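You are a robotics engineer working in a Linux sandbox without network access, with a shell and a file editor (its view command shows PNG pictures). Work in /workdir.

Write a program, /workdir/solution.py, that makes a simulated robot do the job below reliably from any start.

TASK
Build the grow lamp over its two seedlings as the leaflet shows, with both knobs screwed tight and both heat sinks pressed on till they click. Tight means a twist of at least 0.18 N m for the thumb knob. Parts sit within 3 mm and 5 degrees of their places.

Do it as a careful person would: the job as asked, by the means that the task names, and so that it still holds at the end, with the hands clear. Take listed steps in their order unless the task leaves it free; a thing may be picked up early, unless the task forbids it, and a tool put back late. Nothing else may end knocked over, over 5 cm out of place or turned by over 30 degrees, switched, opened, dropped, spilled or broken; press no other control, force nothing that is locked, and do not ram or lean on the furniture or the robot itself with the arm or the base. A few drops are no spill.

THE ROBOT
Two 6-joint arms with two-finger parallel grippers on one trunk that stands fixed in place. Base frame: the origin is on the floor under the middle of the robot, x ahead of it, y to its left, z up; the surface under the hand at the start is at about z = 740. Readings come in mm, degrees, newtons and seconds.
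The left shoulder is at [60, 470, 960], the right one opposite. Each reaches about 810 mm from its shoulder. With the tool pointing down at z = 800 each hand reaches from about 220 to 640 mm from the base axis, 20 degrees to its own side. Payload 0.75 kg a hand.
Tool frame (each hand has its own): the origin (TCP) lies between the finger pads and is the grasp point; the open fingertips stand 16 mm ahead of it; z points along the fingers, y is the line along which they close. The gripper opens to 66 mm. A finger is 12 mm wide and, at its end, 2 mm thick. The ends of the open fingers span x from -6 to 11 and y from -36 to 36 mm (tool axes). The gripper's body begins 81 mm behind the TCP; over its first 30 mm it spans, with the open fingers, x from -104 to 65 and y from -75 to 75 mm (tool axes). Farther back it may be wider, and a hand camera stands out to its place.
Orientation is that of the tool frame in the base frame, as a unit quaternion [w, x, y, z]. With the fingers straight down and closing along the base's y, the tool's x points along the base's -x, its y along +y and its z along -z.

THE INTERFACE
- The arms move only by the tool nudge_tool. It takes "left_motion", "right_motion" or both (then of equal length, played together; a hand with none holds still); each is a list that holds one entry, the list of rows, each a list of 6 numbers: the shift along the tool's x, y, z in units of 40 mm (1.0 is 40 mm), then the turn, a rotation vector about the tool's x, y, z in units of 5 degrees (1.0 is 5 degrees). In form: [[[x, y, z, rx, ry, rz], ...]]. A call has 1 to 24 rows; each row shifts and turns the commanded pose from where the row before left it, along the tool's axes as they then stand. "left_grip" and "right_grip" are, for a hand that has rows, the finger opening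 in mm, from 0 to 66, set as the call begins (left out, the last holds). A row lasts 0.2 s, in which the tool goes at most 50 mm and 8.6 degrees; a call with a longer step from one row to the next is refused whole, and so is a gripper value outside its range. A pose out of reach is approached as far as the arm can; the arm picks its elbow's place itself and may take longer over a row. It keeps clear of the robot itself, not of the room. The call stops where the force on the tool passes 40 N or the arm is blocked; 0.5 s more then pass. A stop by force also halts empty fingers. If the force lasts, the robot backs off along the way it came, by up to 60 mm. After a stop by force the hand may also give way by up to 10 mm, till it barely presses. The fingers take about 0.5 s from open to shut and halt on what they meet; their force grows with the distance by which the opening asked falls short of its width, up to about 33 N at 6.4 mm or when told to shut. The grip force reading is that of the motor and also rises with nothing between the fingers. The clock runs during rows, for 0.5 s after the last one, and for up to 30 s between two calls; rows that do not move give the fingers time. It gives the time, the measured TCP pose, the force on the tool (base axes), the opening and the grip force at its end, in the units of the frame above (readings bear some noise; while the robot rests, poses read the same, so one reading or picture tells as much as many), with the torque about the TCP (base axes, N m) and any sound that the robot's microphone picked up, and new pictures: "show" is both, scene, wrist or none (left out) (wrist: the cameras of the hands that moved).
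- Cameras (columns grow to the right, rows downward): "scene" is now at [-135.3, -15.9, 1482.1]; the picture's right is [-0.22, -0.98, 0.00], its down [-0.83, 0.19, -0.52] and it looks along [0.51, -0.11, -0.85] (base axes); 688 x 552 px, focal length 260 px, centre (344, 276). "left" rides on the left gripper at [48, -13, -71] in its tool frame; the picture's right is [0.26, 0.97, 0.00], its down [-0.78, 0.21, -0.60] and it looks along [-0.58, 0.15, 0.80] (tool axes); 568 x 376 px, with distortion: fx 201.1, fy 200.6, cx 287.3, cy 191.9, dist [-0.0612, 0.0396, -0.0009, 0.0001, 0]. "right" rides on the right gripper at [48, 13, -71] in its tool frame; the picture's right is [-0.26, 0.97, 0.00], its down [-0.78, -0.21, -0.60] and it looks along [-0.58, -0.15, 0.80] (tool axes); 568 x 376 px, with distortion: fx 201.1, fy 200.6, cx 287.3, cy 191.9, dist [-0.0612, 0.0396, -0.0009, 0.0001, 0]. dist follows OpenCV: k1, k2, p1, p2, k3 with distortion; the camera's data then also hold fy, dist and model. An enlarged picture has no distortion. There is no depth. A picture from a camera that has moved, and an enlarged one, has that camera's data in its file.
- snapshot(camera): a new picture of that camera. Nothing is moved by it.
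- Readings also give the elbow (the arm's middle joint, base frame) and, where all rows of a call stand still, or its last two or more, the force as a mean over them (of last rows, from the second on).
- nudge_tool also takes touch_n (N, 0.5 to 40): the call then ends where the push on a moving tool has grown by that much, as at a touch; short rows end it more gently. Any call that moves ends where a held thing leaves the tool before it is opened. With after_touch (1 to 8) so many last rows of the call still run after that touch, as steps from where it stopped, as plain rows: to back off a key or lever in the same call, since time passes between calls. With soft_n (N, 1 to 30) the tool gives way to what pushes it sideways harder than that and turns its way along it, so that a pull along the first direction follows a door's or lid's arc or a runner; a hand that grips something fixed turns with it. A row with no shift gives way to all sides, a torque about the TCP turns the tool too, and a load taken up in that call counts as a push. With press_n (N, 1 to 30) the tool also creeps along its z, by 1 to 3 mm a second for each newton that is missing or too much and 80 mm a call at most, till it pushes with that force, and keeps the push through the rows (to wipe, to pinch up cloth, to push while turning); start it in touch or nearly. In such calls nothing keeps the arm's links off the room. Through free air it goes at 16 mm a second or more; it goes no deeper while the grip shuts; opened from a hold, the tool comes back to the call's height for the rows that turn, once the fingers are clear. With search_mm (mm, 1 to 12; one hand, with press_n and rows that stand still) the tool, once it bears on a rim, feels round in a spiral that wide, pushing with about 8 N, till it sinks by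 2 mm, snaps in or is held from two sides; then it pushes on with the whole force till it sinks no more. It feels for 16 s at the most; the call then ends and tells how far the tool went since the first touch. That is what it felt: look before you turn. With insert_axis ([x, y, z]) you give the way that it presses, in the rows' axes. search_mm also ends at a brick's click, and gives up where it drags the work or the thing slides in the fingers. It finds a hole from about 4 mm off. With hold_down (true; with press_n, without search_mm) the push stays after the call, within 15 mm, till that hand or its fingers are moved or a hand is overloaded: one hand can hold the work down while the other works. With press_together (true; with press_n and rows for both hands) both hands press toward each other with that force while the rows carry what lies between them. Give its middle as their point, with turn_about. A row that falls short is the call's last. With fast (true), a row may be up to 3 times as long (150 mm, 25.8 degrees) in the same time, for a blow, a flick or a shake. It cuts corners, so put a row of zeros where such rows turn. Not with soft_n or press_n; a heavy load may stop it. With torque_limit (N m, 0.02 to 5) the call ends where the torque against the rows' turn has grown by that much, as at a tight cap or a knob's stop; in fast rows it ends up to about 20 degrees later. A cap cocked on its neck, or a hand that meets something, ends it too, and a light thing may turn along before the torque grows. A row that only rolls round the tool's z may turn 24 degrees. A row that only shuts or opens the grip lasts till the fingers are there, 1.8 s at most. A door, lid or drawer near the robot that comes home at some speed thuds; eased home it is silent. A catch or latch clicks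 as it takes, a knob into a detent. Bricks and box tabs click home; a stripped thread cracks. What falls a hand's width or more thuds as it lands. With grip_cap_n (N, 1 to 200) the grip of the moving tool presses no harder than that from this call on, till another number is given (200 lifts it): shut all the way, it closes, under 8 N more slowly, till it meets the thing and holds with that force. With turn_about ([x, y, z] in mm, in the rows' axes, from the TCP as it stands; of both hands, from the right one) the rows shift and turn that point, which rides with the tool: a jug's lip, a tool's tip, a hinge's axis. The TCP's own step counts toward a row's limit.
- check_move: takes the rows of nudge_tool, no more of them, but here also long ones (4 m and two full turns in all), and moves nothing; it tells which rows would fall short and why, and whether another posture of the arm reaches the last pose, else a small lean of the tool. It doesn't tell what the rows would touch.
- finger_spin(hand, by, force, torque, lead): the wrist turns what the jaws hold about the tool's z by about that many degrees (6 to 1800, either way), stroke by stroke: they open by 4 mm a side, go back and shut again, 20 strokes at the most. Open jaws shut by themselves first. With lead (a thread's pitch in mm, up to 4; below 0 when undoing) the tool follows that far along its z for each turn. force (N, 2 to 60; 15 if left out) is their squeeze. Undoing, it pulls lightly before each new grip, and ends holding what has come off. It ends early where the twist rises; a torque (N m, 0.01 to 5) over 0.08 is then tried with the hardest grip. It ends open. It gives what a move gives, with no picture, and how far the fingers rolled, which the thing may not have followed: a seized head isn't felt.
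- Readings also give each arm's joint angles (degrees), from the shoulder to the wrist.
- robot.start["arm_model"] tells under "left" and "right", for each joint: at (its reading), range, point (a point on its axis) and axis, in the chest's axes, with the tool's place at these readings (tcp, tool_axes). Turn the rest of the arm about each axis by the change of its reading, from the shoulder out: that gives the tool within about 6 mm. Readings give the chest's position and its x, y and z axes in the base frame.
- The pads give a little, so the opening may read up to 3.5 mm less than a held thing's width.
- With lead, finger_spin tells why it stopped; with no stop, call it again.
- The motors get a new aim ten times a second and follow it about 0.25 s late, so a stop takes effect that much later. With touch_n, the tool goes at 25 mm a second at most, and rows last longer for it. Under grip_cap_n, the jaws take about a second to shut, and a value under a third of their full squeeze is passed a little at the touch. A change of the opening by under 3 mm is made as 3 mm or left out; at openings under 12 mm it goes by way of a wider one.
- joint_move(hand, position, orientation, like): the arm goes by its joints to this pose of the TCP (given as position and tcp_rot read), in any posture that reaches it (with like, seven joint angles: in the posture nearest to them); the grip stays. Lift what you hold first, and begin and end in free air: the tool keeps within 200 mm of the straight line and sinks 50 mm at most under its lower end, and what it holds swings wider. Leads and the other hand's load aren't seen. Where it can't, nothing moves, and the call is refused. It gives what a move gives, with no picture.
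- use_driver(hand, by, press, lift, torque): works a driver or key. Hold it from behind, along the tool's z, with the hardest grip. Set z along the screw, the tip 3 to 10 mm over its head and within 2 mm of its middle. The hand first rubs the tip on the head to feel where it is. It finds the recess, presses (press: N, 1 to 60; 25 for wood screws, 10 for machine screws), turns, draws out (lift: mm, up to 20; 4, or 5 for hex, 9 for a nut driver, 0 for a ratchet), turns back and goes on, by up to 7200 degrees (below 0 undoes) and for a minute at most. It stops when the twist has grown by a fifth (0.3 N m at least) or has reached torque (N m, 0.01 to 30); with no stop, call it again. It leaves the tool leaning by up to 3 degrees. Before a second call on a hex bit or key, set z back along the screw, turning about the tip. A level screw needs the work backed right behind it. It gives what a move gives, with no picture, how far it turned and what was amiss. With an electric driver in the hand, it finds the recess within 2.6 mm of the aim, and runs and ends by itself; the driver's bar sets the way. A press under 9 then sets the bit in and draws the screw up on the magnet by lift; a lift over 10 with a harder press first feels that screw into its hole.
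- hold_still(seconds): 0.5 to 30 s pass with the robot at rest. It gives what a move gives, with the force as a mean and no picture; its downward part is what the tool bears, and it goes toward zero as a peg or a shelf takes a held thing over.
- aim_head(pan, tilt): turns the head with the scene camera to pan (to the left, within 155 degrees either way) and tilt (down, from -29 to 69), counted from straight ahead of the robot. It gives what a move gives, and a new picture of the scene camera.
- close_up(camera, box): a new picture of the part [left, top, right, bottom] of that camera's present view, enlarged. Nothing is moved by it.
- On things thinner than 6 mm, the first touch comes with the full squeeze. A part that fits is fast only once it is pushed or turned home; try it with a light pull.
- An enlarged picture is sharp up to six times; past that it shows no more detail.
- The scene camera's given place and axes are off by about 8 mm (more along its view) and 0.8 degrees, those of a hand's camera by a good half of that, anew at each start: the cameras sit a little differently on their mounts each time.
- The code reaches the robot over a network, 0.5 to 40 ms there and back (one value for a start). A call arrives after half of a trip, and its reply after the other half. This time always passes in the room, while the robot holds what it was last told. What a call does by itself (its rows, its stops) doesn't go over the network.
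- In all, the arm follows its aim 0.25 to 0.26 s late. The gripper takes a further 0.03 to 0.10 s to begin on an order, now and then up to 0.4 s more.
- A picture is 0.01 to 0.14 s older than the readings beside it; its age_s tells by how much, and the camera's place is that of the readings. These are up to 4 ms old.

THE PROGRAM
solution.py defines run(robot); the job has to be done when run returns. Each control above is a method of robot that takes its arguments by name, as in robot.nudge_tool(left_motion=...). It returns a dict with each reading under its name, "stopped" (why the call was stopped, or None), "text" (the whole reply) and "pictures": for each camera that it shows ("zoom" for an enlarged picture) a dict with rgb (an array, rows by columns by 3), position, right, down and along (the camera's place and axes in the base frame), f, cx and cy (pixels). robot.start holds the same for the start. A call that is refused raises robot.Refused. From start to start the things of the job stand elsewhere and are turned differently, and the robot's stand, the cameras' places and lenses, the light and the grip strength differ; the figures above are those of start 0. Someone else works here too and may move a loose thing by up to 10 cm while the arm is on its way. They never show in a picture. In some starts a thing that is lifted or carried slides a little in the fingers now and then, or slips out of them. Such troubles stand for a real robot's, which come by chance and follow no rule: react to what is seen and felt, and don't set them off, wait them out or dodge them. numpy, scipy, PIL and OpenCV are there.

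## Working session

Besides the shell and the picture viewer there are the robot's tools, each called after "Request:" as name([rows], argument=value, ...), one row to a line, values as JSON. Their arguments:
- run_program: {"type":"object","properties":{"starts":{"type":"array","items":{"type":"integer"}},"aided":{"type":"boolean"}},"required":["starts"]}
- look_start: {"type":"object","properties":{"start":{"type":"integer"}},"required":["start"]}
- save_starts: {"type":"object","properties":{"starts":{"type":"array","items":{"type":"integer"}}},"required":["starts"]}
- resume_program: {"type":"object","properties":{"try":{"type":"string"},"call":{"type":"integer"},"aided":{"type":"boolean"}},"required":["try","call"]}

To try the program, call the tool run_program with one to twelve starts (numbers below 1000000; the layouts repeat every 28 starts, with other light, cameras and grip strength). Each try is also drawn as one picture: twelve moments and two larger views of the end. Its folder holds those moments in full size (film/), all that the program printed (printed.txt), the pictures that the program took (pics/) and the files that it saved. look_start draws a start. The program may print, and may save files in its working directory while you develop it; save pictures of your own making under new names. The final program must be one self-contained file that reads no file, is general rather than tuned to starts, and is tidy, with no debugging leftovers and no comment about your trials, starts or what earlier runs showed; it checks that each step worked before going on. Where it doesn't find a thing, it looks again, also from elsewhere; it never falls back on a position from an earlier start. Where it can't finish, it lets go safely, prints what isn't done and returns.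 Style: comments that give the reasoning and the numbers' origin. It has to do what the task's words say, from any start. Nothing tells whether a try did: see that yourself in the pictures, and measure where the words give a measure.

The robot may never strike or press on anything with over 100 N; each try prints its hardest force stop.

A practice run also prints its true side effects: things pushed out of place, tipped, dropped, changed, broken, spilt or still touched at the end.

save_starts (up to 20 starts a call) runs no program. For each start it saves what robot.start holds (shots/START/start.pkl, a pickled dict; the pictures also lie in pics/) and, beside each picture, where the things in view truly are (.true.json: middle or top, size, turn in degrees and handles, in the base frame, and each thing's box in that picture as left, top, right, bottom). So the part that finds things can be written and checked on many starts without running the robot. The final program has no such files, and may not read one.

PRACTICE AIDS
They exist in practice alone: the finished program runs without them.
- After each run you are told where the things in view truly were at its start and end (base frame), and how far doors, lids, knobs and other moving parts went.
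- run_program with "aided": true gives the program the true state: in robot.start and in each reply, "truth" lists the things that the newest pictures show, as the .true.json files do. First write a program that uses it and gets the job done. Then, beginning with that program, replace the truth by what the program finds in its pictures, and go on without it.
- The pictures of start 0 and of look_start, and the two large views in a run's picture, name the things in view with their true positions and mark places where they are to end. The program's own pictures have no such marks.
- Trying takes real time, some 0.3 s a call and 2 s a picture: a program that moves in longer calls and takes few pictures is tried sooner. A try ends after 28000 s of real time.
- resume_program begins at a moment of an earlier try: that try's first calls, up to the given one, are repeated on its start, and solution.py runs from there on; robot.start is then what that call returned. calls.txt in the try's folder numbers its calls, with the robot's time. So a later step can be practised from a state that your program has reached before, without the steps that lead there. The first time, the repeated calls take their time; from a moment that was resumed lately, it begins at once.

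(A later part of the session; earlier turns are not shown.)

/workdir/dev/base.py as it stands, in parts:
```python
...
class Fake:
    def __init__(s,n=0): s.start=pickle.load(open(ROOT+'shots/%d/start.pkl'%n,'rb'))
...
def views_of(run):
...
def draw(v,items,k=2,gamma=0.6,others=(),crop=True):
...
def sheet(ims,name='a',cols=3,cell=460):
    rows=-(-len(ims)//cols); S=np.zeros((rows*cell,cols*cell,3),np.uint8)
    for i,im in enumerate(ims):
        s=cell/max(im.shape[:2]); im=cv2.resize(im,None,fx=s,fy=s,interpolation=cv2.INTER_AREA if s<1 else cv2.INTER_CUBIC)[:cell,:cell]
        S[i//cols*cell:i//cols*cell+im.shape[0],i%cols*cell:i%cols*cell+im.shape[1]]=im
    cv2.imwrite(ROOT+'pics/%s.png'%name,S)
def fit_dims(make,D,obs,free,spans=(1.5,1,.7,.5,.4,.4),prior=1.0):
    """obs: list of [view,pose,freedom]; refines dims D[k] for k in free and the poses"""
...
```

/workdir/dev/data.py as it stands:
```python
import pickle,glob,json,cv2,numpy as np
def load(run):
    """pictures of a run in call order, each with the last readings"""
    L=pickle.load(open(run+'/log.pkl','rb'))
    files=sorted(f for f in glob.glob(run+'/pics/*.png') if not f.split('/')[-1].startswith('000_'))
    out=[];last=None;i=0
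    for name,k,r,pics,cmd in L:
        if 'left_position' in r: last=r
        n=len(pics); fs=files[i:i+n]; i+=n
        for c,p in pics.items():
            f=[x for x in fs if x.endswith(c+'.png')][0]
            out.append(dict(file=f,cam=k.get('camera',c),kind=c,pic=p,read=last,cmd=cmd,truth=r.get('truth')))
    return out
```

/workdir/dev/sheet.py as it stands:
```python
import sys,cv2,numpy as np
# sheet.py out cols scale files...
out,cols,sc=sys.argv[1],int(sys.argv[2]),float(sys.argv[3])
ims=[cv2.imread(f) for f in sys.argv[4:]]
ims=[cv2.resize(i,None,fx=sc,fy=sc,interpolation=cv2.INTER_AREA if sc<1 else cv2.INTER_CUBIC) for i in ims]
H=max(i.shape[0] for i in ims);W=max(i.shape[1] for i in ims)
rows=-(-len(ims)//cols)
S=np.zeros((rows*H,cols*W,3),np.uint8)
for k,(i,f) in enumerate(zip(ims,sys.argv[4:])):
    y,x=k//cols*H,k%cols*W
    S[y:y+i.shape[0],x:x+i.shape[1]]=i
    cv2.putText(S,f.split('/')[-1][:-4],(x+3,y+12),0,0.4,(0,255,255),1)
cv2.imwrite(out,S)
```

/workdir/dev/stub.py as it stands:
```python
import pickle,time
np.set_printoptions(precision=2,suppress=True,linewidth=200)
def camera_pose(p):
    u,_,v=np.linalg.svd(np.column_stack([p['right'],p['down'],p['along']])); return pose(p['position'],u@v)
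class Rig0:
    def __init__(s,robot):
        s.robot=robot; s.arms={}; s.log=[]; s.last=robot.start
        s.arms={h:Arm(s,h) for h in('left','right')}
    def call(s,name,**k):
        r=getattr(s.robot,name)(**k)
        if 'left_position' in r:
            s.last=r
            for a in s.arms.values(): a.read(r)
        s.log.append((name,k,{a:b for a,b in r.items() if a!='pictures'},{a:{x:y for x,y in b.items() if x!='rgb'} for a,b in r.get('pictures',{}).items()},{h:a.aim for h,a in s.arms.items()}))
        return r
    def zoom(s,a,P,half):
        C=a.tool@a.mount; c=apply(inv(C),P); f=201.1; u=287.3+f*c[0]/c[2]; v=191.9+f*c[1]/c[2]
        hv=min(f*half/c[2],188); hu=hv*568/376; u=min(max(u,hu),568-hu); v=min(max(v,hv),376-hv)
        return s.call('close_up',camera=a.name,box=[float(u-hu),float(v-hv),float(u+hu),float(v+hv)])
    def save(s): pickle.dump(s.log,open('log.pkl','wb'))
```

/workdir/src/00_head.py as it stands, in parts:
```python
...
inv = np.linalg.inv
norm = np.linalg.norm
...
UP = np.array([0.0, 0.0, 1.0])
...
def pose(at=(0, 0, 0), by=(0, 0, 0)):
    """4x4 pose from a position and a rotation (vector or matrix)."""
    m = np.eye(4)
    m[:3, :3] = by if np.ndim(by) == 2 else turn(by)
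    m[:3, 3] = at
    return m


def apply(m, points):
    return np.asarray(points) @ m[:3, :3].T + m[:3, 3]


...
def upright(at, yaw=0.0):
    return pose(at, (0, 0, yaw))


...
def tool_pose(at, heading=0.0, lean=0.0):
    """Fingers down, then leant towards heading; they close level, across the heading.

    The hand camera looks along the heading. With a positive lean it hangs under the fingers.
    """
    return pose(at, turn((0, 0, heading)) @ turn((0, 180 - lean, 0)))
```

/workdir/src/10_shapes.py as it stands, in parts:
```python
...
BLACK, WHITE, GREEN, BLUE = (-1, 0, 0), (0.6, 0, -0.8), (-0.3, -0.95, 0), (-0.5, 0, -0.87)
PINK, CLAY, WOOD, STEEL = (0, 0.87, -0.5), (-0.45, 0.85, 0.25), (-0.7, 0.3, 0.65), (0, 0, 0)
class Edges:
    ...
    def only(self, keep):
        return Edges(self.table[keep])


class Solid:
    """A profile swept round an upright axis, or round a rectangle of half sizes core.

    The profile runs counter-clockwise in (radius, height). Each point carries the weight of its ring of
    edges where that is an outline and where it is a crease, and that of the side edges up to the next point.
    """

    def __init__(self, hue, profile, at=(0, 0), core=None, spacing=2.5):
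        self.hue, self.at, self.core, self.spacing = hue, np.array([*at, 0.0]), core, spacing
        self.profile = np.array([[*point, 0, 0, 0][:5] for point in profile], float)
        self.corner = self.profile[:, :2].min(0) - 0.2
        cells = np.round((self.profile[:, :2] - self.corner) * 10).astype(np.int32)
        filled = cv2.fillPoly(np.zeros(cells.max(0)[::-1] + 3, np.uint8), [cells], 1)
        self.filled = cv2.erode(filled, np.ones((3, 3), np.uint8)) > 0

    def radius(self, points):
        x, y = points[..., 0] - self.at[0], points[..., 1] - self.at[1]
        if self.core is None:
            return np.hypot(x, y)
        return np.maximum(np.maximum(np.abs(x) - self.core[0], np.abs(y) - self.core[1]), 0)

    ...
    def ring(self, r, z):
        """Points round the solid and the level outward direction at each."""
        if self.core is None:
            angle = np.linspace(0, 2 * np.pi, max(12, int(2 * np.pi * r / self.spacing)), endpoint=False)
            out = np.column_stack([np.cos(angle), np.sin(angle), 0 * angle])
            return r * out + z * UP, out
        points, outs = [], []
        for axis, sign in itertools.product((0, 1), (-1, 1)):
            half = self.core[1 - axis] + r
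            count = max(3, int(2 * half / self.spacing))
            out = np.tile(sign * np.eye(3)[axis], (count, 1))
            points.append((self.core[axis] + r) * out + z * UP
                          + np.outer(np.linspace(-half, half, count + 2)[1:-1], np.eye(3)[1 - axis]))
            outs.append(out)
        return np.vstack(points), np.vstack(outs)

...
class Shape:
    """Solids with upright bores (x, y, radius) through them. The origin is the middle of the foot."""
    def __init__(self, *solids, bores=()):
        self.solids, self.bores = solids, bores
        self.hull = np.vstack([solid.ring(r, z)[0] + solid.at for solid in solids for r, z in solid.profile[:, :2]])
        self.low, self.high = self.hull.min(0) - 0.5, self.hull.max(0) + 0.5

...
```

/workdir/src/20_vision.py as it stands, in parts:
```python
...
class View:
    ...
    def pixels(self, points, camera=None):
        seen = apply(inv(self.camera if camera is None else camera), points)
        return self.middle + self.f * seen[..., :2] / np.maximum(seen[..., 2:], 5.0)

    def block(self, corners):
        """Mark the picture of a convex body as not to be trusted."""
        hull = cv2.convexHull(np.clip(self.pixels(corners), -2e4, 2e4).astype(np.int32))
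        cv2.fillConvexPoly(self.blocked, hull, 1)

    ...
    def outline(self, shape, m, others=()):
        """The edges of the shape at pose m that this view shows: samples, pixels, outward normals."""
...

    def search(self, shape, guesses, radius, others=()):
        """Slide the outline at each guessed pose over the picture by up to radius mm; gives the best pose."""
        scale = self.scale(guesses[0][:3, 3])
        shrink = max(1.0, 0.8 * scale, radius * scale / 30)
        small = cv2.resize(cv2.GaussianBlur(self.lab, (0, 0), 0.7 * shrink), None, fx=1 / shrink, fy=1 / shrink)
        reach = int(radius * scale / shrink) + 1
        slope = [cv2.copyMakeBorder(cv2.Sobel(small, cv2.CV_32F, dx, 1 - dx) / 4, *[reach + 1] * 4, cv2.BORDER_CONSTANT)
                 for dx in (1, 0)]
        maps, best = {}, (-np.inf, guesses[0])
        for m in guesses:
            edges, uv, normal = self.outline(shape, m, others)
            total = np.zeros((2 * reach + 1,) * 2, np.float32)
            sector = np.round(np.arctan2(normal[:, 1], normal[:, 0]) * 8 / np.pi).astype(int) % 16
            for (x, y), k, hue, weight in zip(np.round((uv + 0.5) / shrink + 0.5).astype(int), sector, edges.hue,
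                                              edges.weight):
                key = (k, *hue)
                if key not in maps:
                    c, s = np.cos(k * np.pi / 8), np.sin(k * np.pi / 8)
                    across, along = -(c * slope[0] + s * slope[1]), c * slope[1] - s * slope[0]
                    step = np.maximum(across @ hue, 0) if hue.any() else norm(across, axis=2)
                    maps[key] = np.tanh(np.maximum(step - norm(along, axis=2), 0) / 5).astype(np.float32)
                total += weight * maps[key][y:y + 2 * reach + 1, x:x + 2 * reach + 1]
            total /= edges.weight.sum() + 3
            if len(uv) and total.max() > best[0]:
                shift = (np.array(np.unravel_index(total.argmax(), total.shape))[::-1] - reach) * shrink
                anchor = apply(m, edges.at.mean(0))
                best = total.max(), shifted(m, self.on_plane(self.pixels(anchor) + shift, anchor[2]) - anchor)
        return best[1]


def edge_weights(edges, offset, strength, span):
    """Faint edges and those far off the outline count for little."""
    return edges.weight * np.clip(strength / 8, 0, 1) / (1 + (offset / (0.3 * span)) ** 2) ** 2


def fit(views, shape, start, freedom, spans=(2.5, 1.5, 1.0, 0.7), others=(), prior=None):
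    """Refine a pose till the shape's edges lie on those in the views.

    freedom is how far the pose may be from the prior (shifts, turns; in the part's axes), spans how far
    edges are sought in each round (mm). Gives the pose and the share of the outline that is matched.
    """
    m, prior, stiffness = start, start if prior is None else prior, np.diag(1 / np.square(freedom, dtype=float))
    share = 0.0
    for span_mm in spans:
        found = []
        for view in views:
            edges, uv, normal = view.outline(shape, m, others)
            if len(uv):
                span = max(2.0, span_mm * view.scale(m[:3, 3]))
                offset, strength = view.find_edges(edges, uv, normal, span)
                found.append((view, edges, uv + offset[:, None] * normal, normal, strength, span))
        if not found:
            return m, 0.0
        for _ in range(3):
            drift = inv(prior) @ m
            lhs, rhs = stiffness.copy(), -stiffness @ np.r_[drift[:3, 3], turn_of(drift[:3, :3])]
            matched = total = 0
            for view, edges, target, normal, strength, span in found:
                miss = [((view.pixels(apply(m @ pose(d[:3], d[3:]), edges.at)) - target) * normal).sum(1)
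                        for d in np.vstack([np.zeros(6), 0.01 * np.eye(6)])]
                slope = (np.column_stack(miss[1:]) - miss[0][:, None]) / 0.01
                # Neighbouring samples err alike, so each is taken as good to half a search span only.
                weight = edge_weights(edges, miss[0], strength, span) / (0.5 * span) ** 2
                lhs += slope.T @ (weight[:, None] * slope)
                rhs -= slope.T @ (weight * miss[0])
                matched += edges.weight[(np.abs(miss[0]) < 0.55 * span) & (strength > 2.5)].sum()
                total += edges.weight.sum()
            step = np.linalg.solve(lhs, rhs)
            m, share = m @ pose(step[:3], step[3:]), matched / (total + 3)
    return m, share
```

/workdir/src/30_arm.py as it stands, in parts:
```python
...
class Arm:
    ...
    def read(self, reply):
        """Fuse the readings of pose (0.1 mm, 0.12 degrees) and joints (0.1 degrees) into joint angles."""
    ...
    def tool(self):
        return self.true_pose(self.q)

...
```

View /workdir/pics/a.png

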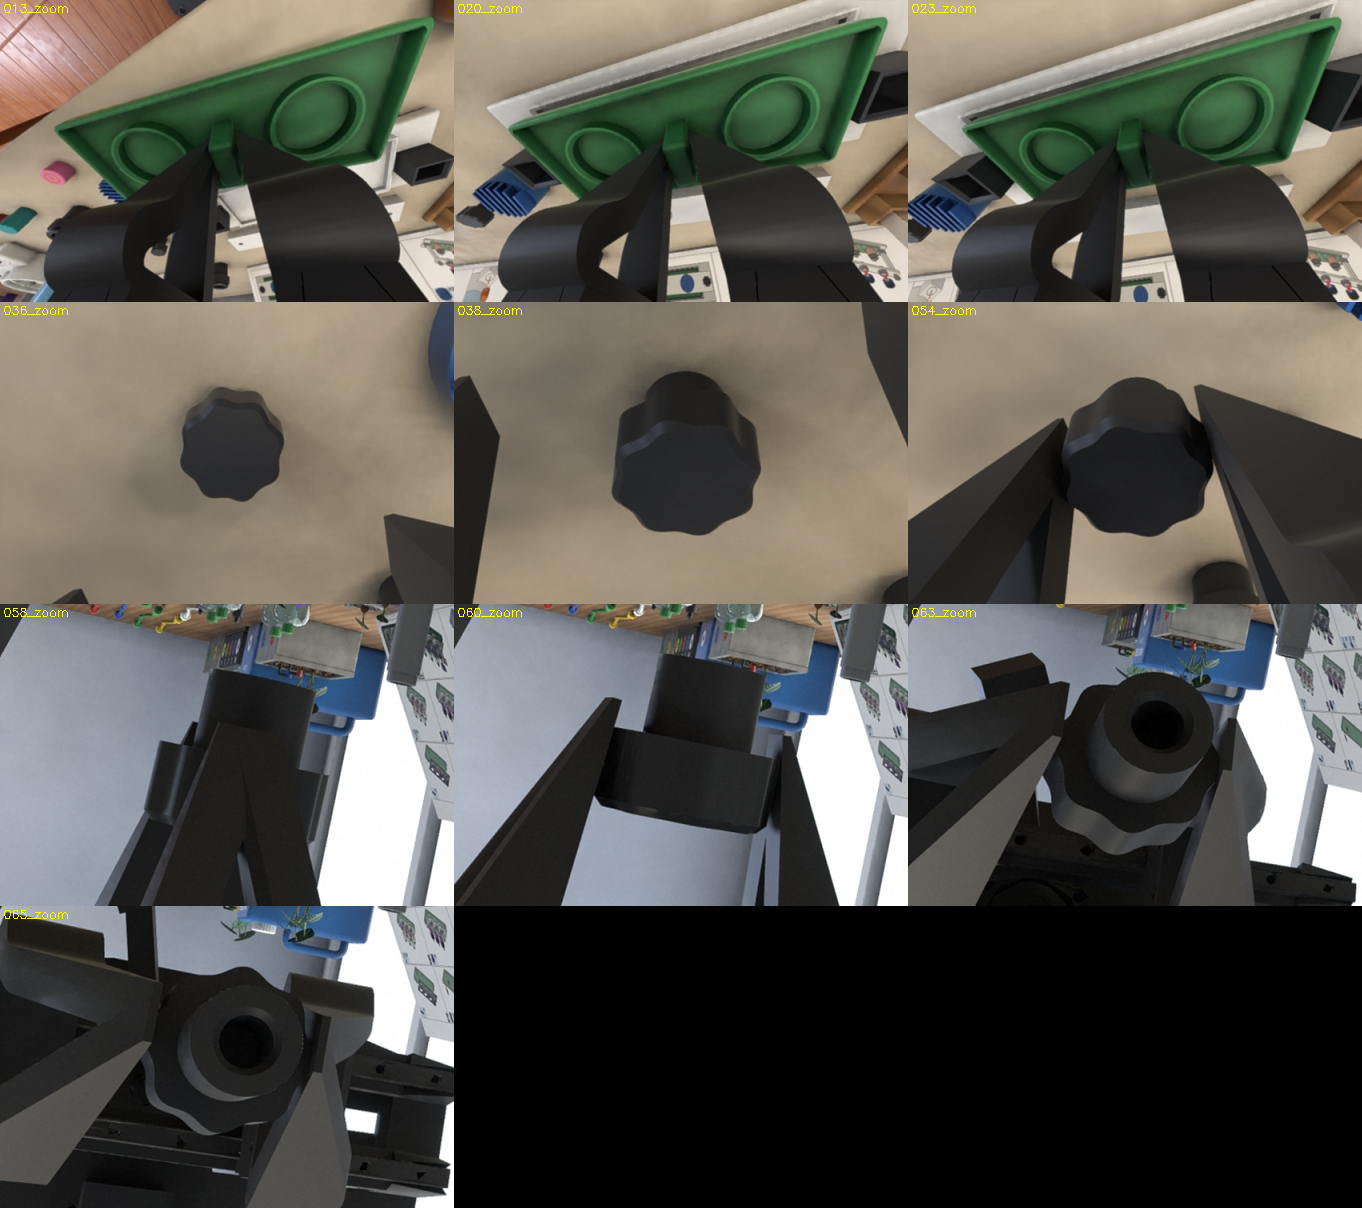

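```bash
cd /workdir
python3 - <<'EOF'
import re
s=open('src/20_vision.py').read()
a=s.index("    def search(self"); b=s.index("def edge_weights")
s=s[:a]+'''    def search(self, shape, m, extent, others=(), budget=5000):
        """Try a grid of poses within extent of m (shifts, turns; in its axes); gives the best score and pose."""
        edges, uv, normal = self.outline(shape, m, others)
        if len(uv) < 8:
            return 0.0, m
        few = slice(None, None, len(uv) // 160 + 1)
        edges, uv, normal, extent = edges.only(few), uv[few], normal[few], np.array(extent, float)
        # The grid is as fine as the budget allows, and the picture is blurred to match it.
        travel = extent * [np.percentile(norm(self.pixels(apply(m @ pose(d[:3], d[3:]), edges.at)) - uv, axis=1), 80)
                           for d in np.eye(6)]
        pitch = 1.5
        while np.prod(2 * np.round(travel / pitch) + 1) > budget:
            pitch *= 1.15
        counts = np.round(travel / pitch).astype(int)
        grid = np.array(list(itertools.product(*[np.arange(-n, n + 1) / max(n, 1) for n in counts])))
        moves = grid * extent
        turned = (Rotation.from_rotvec(moves[:, 3:], degrees=True).as_matrix() @ edges.at.T).transpose(0, 2, 1)
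        shrink = max(1.0, pitch / 2)
        small = cv2.resize(cv2.GaussianBlur(self.lab, (0, 0), 0.45 * pitch), None, fx=1 / shrink, fy=1 / shrink)
        gx, gy = (cv2.Sobel(small, cv2.CV_32F, dx, 1 - dx) * pitch / shrink / 6 for dx in (1, 0))
        cells = np.clip((self.pixels(apply(m, turned + moves[:, None, :3])) + 0.5) / shrink, 0,
                        np.array(small.shape[1::-1]) - 1).astype(int)
        score = np.zeros(len(moves))
        for i, ((c, s), hue, weight) in enumerate(zip(normal, edges.hue, edges.weight)):
            x, y = gx[cells[:, i, 1], cells[:, i, 0]], gy[cells[:, i, 1], cells[:, i, 0]]
            step = np.maximum(-(c * x + s * y) @ hue, 0) if hue.any() else norm(c * x + s * y, axis=1)
            score += weight * np.tanh(np.maximum(step - norm(c * y - s * x, axis=1), 0) / 5)
        score *= (1 - 0.03 * (grid ** 2).sum(1)) / (edges.weight.sum() + 3)
        best = m @ pose(*moves[score.argmax()].reshape(2, 3))
        if pitch > 3.5:
            return self.search(shape, best, extent * np.minimum(1.7 / np.maximum(counts, 1), 0.7), others, budget)
        return score.max(), best


'''+s[b:]
s=s.replace('''edges are sought in each round (mm). Gives the pose and the share of the outline that is matched.''','''edges are sought in each round (mm). Gives the pose, the matched share of the outline and the covariance.''')
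s=s.replace("            return m, 0.0\n","            return m, 0.0, inv(stiffness)\n").replace("    return m, share\n","    return m, share, inv(lhs)\n").replace("    share = 0.0\n","")
open('src/20_vision.py','w').write(s)
s=open('src/10_shapes.py').read()
s=s.replace('''    def __init__(self, hue, profile, at=(0, 0), core=None, spacing=2.5):
        self.hue, self.at, self.core, self.spacing = hue, np.array([*at, 0.0]), core, spacing''','''    def __init__(self, hue, profile, at=(0, 0), core=None, spacing=2.5, lobes=0.0):
        self.hue, self.at, self.core, self.spacing, self.lobes = hue, np.array([*at, 0.0]), core, spacing, lobes''')
s=s.replace('''            return np.hypot(x, y)
''','''            return np.hypot(x, y) - (self.lobes and self.lobes * np.cos(8 * np.arctan2(y, x)))
''')
s=s.replace('''            out = np.column_stack([np.cos(angle), np.sin(angle), 0 * angle])
            return r * out + z * UP, out''','''            out = np.column_stack([np.cos(angle), np.sin(angle), 0 * angle])
            points = (r + self.lobes * np.cos(8 * angle))[:, None] * out + z * UP
            out = np.cross(np.roll(points, -1, 0) - np.roll(points, 1, 0), UP) if self.lobes else out
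            return points, out / norm(out, axis=1)[:, None]''')
s=s.replace('''and that of the side edges up to the next point.
''','''and that of the side edges up to the next point.
    lobes is the height of eight waves round it.
''')
open('src/10_shapes.py','w').write(s)
EOF
cd dev && cat > d2.py <<'EOF'
exec(open('base.py').read())
V5,V8,V10,V6=views_of('005_start0'),views_of('008_start0'),views_of('010_start0'),views_of('006_start0')
F=(5,5,5,3,3,.01); G=(5,5,5,3,3,10); out=[]
SECT=[(17,-6.5,7.5,0,3),(-25,-17,19,1.5,20),(-50,-24,26,3,29),(-64,-28,30,4,31)]
for V in(V5,V8,V10,V6):
  for v in V.values():
    for h in v.tools:
      if h!=v.cam and norm(v.tools[h][:3,3]-v.camera[:3,3])>200: continue
      for s in(-1,1):
        P=[[(x,s*(v.gaps[h]/2+y),z) for x in(x0,x1) for y in(y0,y1)] for z,x0,x1,y0,y1 in SECT]
        if h==v.cam:
          for a,b in zip(P,P[1:]): v.block(apply(v.tools[h],a+b))
def run(make,D,obs,free=None,show=None,ext=(4,4,2,0,0,0)):
    S=make(D)
    for o in obs:
        t=time.time(); sc,o[1]=o[0].search(S,o[1],o[3] if len(o)>3 else ext); t=time.time()-t
        o[1],sh,_=fit([o[0]],S,o[1],o[2],(1.5,1,.7)); print('%.2f %.2f %.1fs'%(sc,sh,t),o[1][:3,3],end=' ')
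    print(); fit_dims(make,D,obs,free or list(D))
    out.extend(draw(o[0],[(make(D),o[1])],2,.5) for i,o in enumerate(obs) if show is None or i in show)
if __name__=='__main__':
  def knob(D):
    neck=Solid(BLACK,[(D['b'],15),(D['b'],D['c'],0,.5),(D['b']+D['c'],0,0,.5),(D['n'],0,1,.5,1),(D['n'],15)],spacing=1.5)
    head=Solid(BLACK,[(0,D['z']),(D['r'],D['z'],1,.3),(D['r'],26-D['t'],1,.3),(D['r']-D['t'],26,1,.3),(0,26)],spacing=1.2,lobes=D['w'])
    return Shape(neck,head)
  k=upright((497,-312,740),81); g=inv(tool_pose((497,-312,765),13.5))@k; E=(2,2,2,0,0,22)
  run(knob,dict(b=3.8,c=1.2,n=9.,z=14.,r=13.9,t=1.,w=.6),[[V10[36],k,G,E],[V10[38],k,G,E]]+[[V10[i],V10[i].tools['right']@g,G,(3,3,3,0,0,12)] for i in(54,60,63,65)],show=(1,2,3,4))
  def base(D):
    plate=Solid(WHITE,[(0,0),(6-D['e'],0),(6,D['e'],.4,0),(6,D['t']-D['e'],.4,0),(6-D['e'],D['t'],.4,0),(0,D['t'])],core=(130,44),spacing=6)
    rim=Solid(WHITE,[(D['ri'],14),(D['ro'],14),(D['ro'],D['rz'],.3,.3),(D['ri'],D['rz'],.3,.5)],core=(90,33),spacing=6)
    return Shape(plate,rim,*[Solid(BLACK,[(D['si'],10),(D['so'],10),(D['so'],D['t'],1,1,1),(D['so'],38,1,.5),(D['si']+D['c'],38,0,.3),(D['si'],38-D['c'],0,.3)],at=(s*118,0),core=(0,0)) for s in(-1,1)])
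  B=upright((445,-40,740),-90); ks=sorted(V6)
  run(base,dict(t=15.,e=1.5,ri=6.,ro=8.5,rz=21.5,si=10.35,so=14.4,c=1.5),[[V5[24],B,G],[V5[27],B,G]]+[[V6[i],B,G] for i in ks[::5]],show=(0,1,2,3))
  def bar(D):
    return Shape(Solid(WHITE,[(0,0),(5,0,1,0,.5),(5,14-D['e'],1,.3),(5-D['e'],14,1,.3),(0,14)],core=(129,21),spacing=5),*[Solid(WHITE,[(r,0,.3,.3),(r+2,0),(r+2,14),(r,14,.7,.7)],at=(x,0),spacing=2) for x,r in((-52,D['h']),(52,D['h']),(-118,D['s']),(118,D['s']))],bores=[(x,0,r) for x,r in((-52,D['h']),(52,D['h']),(-118,D['s']),(118,D['s']))])
  R=upright((556,-50,740),-91)
  run(bar,dict(e=.5,h=18.1,s=4.05),[[V5[29],R,G],[V5[27],R,G]]+[[V6[i],R,G] for i in ks[::5]],show=(0,))
  def post(D):
    return Shape(Solid(STEEL,[(0,0),(10,0,.5,.5,.6),(10,D['h'],1,1),(0,D['h'])],core=(0,0)),Solid(STEEL,[(0,D['h']),(D['r'],D['h'],0,0,.5),(D['r'],D['z'],.5,0,1),(D['t'],164,1,.5),(0,164)],spacing=1.2))
  g=inv(tool_pose((537,171,875),-14))@upright((537,171,750),-104)
  run(post,dict(h=140.,r=3.6,z=162.,t=2.8),[[V8[523],upright((537,171,750),-104),G,(3,3,2,0,0,0)],[V8[530],V8[530].tools['left']@g,G,(3,3,3,0,0,0)]])
  def holder(D):
    return Shape(Solid(WOOD,[(0,0),(5,0,1,0),(5,D['t'],1,.3),(0,D['t'])],core=(17,53),spacing=4),*[Solid(WOOD,[(D['i'],9),(D['o'],9,0,0,.5),(D['o'],28,.5,.5),(D['i'],28,0,.7)],at=(0,s*33),core=(0,0)) for s in(-1,1)])
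  H=upright((569,163,740),-104)
  run(holder,dict(t=10.,i=12.,o=16.),[[V8[523],H,G],[V5[38],H,G],[V8[530],H,G]],show=(1,))
  sheet(out,cols=4,cell=380)
EOF
time python3 d2.py
```

```text
0.69 0.77 0.1s [ 496.04 -310.91  739.1 ] 0.75 0.81 0.2s [ 496.1  -311.14  740.09] 0.72 0.78 0.2s [ 494.4  -312.84  835.65] 0.54 0.59 0.1s [300.98 -36.   959.68] 0.44 0.66 0.1s [301.6  -19.28 972.71] 0.29 0.48 0.1s [301.05 -15.91 983.53] 
{'b': '4.02+-0.08', 'c': '0.50+-0.14', 'n': '8.81+-0.04', 'z': '13.26+-0.05', 'r': '13.55+-0.04', 't': '1.11+-0.09', 'w': '0.68+-0.02'}
0.78 0.84 0.0s [444.19 -38.98 739.25] 0.84 0.85 0.0s [443.87 -39.23 740.18] 0.74 0.67 0.0s [443.9  -38.86 739.44] 0.83 0.90 0.0s [444.01 -40.35 739.23] 0.79 0.80 0.0s [444.99 -38.61 736.91] 0.79 0.67 0.0s [444.63 -40.06 739.78] 0.79 0.84 0.0s [444.1  -39.24 737.78] 0.83 0.89 0.0s [445.05 -39.51 736.15] 0.75 0.77 0.0s [447.67 -40.54 739.6 ] 0.82 0.87 0.0s [447.34 -40.3  738.  ] 0.75 0.76 0.0s [447.57 -40.46 738.98] 
{'t': '14.27+-0.21', 'e': '2.42+-0.22', 'ri': '5.65+-0.07', 'ro': '9.06+-0.07', 'rz': '19.69+-0.22', 'si': '10.28+-0.07', 'so': '14.22+-0.03', 'c': '1.98+-0.08'}
0.72 0.81 0.0s [555.56 -48.69 740.05] 0.76 0.81 0.0s [555.65 -48.52 740.3 ] 0.71 0.73 0.0s [555.32 -49.08 740.02] 0.82 0.95 0.0s [555.84 -49.06 740.72] 0.72 0.73 0.0s [554.98 -48.99 740.6 ] 0.70 0.73 0.0s [556.03 -49.09 740.52] 0.76 0.84 0.0s [555.31 -49.11 740.5 ] 0.79 0.84 0.0s [556.27 -47.88 738.55] 0.68 0.73 0.0s [559.49 -49.7  739.68] 0.73 0.84 0.0s [559.24 -49.55 739.3 ] 0.58 0.58 0.0s [557.97 -50.14 740.23] 
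{'e': '0.05+-0.06', 'h': '18.21+-0.04', 's': '4.22+-0.11'}
0.79 0.84 0.0s [538.91 169.22 747.93] 0.69 0.79 0.1s [540.1  167.83 849.35] 
{'h': '139.40+-0.20', 'r': '3.57+-0.05', 'z': '161.60+-0.71', 't': '2.98+-0.17'}
0.39 0.42 0.0s [569.31 161.48 738.3 ] 0.32 0.43 0.0s [570.1  161.46 738.05] 0.40 0.58 0.0s [570.72 161.22 738.62] 
{'t': '9.67+-0.63', 'i': '11.73+-0.16', 'o': '16.69+-0.12'}
real	0m11.767s
user	0m16.071s
sys	0m0.878s
```

View /workdir/pics/a.png

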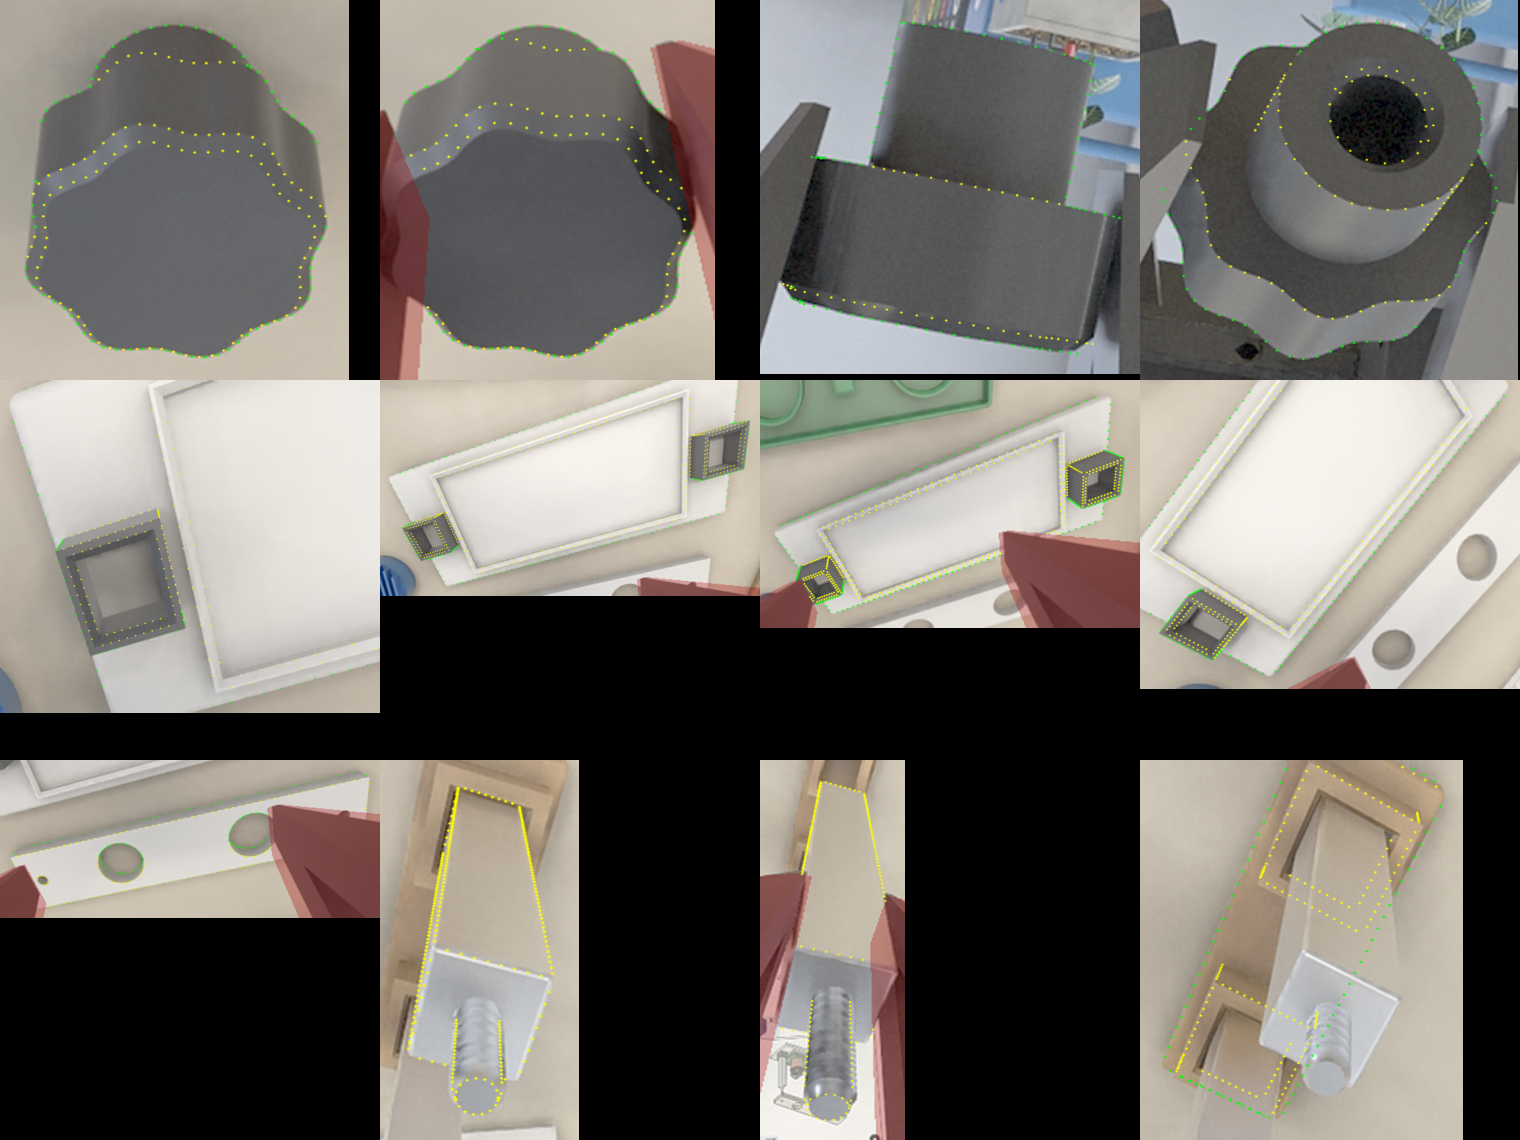

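```bash
cd /workdir && cat > src/15_parts.py <<'EOF'


# ---------------------------------------------------------------- the parts (sizes measured in close-ups)

HOLE, STUD = 52.0, 118.0  # from the lamp's middle to its big holes and to its posts
PLATE, SHOULDER, POST_TOP, BAR_TOP = 14.5, 140.0, 164.0, 14.0


class Kind:
    """A sort of part: its shape, and how it is gripped.

    symmetry is the turn that leaves it looking the same (0: round); keyed says that its turn counts at its
    place. tip is the lowest height on it that the fingertips may go to; headings and offsets list the grips.
    """

    def __init__(self, name, shape, symmetry=0, keyed=False, width=0.0, tip=0.0, headings=range(0, 360, 15),
                 offsets=(0,), force=200, bulk=None):
        self.name, self.shape, self.symmetry, self.keyed = name, shape, symmetry, keyed
        self.width, self.tip, self.headings, self.offsets, self.force = width, tip, headings, offsets, force
        self.bulk = [solid.hull for solid in shape.solids + ((bulk,) if bulk else ())]
        self.height = max(hull[:, 2].max() for hull in self.bulk)
        self.opening = min(66.0, width + 20)

    def grip(self, heading, lean, offset=0.0):
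        """The tool's pose in the part's frame. The pads bear 9 mm ahead of the TCP and end 16 mm ahead of it."""
        c, s = np.cos(np.radians(lean)), np.sin(np.radians(lean))
        return upright((0, 0, 0), heading) @ tool_pose((-offset - 9 * s, 0, self.tip + 16 * c + 6 * s), 0, lean)


BASE = Kind("base", Shape(
    Solid(WHITE, [(0, 0), (3.6, 0), (6, 2.4, .4), (6, PLATE - 2.4, .4), (3.6, PLATE, .4), (0, PLATE)],
          core=(130, 44), spacing=6),
    Solid(WHITE, [(5.8, 14), (9, 14), (9, 20.5, .2, .2), (5.8, 20.5, .2, .3)], core=(90, 33), spacing=6),
    *[Solid(BLACK, [(10.3, 10), (14.3, 10), (14.3, PLATE, 1, 1, 1), (14.3, 38, 1, .5), (12.3, 38, 0, .3),
                    (10.3, 36, 0, .3)], (x, 0), (0, 0)) for x in (-STUD, STUD)]), 180)

SAUCER = Kind("saucer", Shape(
    Solid(GREEN, [(0, 0), (7.3, 0), (8, 1, 1), (8, 12.2, 1), (7.2, 13, 1), (5.3, 13, 0, .3), (5.3, 2.5), (0, 2.5)],
          core=(87, 30), spacing=4),
    *[Solid(GREEN, [(21.4, 2.5, 0, .2), (24, 2.5, 0, .2), (24, 12.5, .7, .7), (21.4, 12.5, .7, .7)], (x, 0))
      for x in (-HOLE, HOLE)],
    Solid(GREEN, [(0, 2.5), (6, 2.5), (6, 33.3, .4, .3), (0, 34)], core=(0, 9.5))),
    180, True, width=12, tip=14, headings=(90, 270))

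# Only the pot is fitted in pictures, but its leaves take room. It is thin plastic, so the grip is capped.
POT = Kind("pot", Shape(
    Solid(CLAY, [(0, 0), (20.1, 0, 1, 0, 1), (24.3, 38.5), (26.2, 38.5, 1, .3, 1), (26.2, 50.5, 1, .5),
                 (24.1, 50.5, 0, 1), (24.1, 46), (0, 46)])),
    width=52.4, tip=33, force=15, bulk=Solid(GREEN, [(0, 50), (30, 50), (30, 80), (0, 80)]))

POST = Kind("post", Shape(
    Solid(STEEL, [(0, 0), (10, 0, 1, .5, .5), (10, SHOULDER - .5, 1, 1), (0, SHOULDER)], core=(0, 0)),
    Solid(STEEL, [(0, SHOULDER), (3.6, SHOULDER, 0, 0, .5), (3.6, 162, .3, 0, .5), (2.95, POST_TOP, 1, .5),
                  (0, POST_TOP)], spacing=1.2)),
    90, True, width=20, tip=105, headings=(0, 90, 180, 270))

HOLDER = Kind("post holder", Shape(
    Solid(WOOD, [(0, 0), (5, 0, 1), (5, 10, 1, .3), (0, 10)], core=(17, 53), spacing=4),
    *[Solid(WOOD, [(11.7, 9), (16.7, 9, 0, 0, .5), (16.7, 28, .5, .5), (11.7, 28, 0, .7)], (0, y), (0, 0))
      for y in (-33, 33)]), 180)

BAR_BORES = [(sign * x, 0, r) for sign in (-1, 1) for x, r in ((HOLE, 18.2), (STUD, 4.2))]
BAR = Kind("bar", Shape(
    Solid(WHITE, [(0, 0), (5, 0, .7, 0, .5), (5, BAR_TOP, .7, .3), (0, BAR_TOP)], core=(129, 21), spacing=5),
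    *[Solid(WHITE, [(r, 0, .3, .3), (r + 2, 0), (r + 2, BAR_TOP), (r, BAR_TOP, 1, 1)], (x, y), spacing=1 + r / 12)
      for x, y, r in BAR_BORES], bores=BAR_BORES),
    180, True, width=52, tip=1.5, headings=(0, 180), offsets=(0, 30, 60, 90, 115))

KNOB = Kind("knob", Shape(
    Solid(BLACK, [(0, 0), (9, 0, 1, .5, 1), (9, 15), (0, 15)], spacing=1.5),
    Solid(BLACK, [(0, 13.5), (13.8, 13.5, 1, .2), (13.8, 24.8, 1, .2), (12.6, 26, 1, .2), (0, 26)],
          spacing=1.2, lobes=0.7)),
    45, width=28.5, tip=11)

SHADE = Kind("shade", Shape(
    Solid(BLACK, [(14, 0), (16.4, 0, 1), (17.9, 1.5, 1, 0, 1), (17.9, 26), (23, 26, 1, .2, 1), (23, 37, 1, .4),
                  (20, 37, 0, .2, 1), (20, 42.5, 1, .2), (18.5, 44, 1, .4), (14.5, 44, 0, .3), (13.3, 42.8, 0, .3),
                  (13.3, 36), (8.8, 36, .5, .3), (8.8, 26, .5, .3)])),
    width=46, tip=27.5)

MODULE = Kind("light module", Shape(
    Solid(PINK, [(0, 0), (12, 0, 1), (13, 1, 1, 0, 1), (13, 17, 1, .2), (12, 18, 1, .2), (9, 18, 0, 1),
                 (6, 18, 0, 1), (3, 18, 0, 1), (0, 18)], spacing=2)),
    width=26, tip=9)

SINK = Kind("heat sink", Shape(
    Solid(BLUE, [(0, 17), (20.4, 17), (20.4, 0), (24, 0, 1, .5, 1), (24, 22, 1, .3), (0, 22)]),
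    *[Solid(BLUE, [(0, 21), (1, 21, 0, 0, .3), (1, 31, .7, .4), (0, 31)], (6 * i, 0), (0, half - 1), spacing=3.5)
      for i, half in enumerate((14, 19.7, 22.6, 23.6, 22.6, 19.7, 14), -3)]),
    180, True, width=48, tip=4)

# Sections of one finger: z, x from and to, y from and to (outwards from its pad); tool axes.
FINGER = [(17, -6.5, 7.5, 0, 3), (-25, -17, 19, 1.5, 20), (-50, -24, 26, 3, 29), (-64, -28, 30, 4, 31)]


def finger_sections(gap, side):
    return np.array([[(x, side * (gap / 2 + y), z) for x in (x0, x1) for y in (y0, y1)]
                     for z, x0, x1, y0, y1 in FINGER], float)


def grid(*spans, pitch=14.0):
    """Points that fill a box."""
    return np.array(list(itertools.product(*[np.linspace(a, b, int(np.ceil((b - a) / pitch)) + 1) for a, b in spans])))


# The gripper behind its fingers, with some room to spare: finger rail, camera bracket, camera, motor.
BODY = np.vstack([grid((-36, 36), (-80, 80), (-74, -74)), grid((-24, 24), (-80, 80), (-112, -112)),
                  grid((-109, -36), (-48, 48), (-76, -76)), grid((-109, -109), (-48, 48), (-140, -90)),
                  grid((40, 70), (-36, 36), (-60, -60)), grid((72, 72), (-36, 36), (-115, -74)),
                  grid((45, 45), (-42, 42), (-225, -120))])


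def gripper_points(gap):
    corners = np.array([finger_sections(gap, side) for side in (-1, 1)])
    fingers = np.linspace(corners[:, :-1], corners[:, 1:], 4).reshape(-1, 3)
    return np.vstack([fingers - (0, 0, 1), BODY])


class Thing:
    """A part as last seen."""

    def __init__(self, kind, m):
        self.kind, self.pose, self.fitted = kind, m, False

    @property
    def at(self):
        return self.pose[:3, 3]
EOF
python3 - <<'EOF'
s=open('/workdir/src/10_shapes.py').read()
s=s.replace('''np.ones((3, 3), np.uint8)) > 0
''','''np.ones((3, 3), np.uint8)) > 0
        self.hull = np.vstack([self.ring(r, z)[0] + self.at for r, z in self.profile[:, :2] if r > 0])
''')
s=s.replace("self.hull = np.vstack([solid.ring(r, z)[0] + solid.at for solid in solids for r, z in solid.profile[:, :2]])","self.hull = np.vstack([solid.hull for solid in solids])")
open('/workdir/src/10_shapes.py','w').write(s)
EOF
python3 -c "
import cv2,glob
for f in sorted(glob.glob('/workdir/runs/010_start0/film/*')): print(f,cv2.imread(f).shape)
"; cat runs/010_start0/pics/013_zoom.json; cat runs/010_start0/pics/000_right.json; python3 dev/sheet.py pics/a.png 2 1 runs/010_start0/film/*{03,06,09,10}*
```

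```text
/workdir/runs/010_start0/film/00_0s.png (400, 640, 3)
/workdir/runs/010_start0/film/01_13s.png (400, 640, 3)
/workdir/runs/010_start0/film/02_19s.png (400, 640, 3)
/workdir/runs/010_start0/film/03_25s.png (400, 640, 3)
/workdir/runs/010_start0/film/04_34s.png (400, 640, 3)
/workdir/runs/010_start0/film/05_38s.png (400, 640, 3)
/workdir/runs/010_start0/film/06_42s.png (400, 640, 3)
/workdir/runs/010_start0/film/07_56s.png (400, 640, 3)
/workdir/runs/010_start0/film/08_73s.png (400, 640, 3)
/workdir/runs/010_start0/film/09_87s.png (400, 640, 3)
/workdir/runs/010_start0/film/10_92s.png (400, 640, 3)
/workdir/runs/010_start0/film/11_98s.png (400, 640, 3)
{"position": [268.0, -49.5, 890.8], "right": [0.4243, 0.9055, -0.0099], "down": [0.7143, -0.3279, 0.6183], "along": [0.5566, -0.2694, -0.7859], "f": 196.4, "cx": 286.4, "cy": 191.5, "age_s": 0.028}{"position": [259.8, -162.2, 1150.5], "right": [0.256, 0.9667, -0.0105], "down": [0.7786, -0.1996, 0.595], "along": [0.5731, -0.1605, -0.8036], "f": 201.1, "cx": 287.3, "cy": 191.9, "fy": 200.6, "dist": [-0.0612, 0.0396, -0.0009, 0.0001, 0], "model": "radial", "age_s": 0.041}
```

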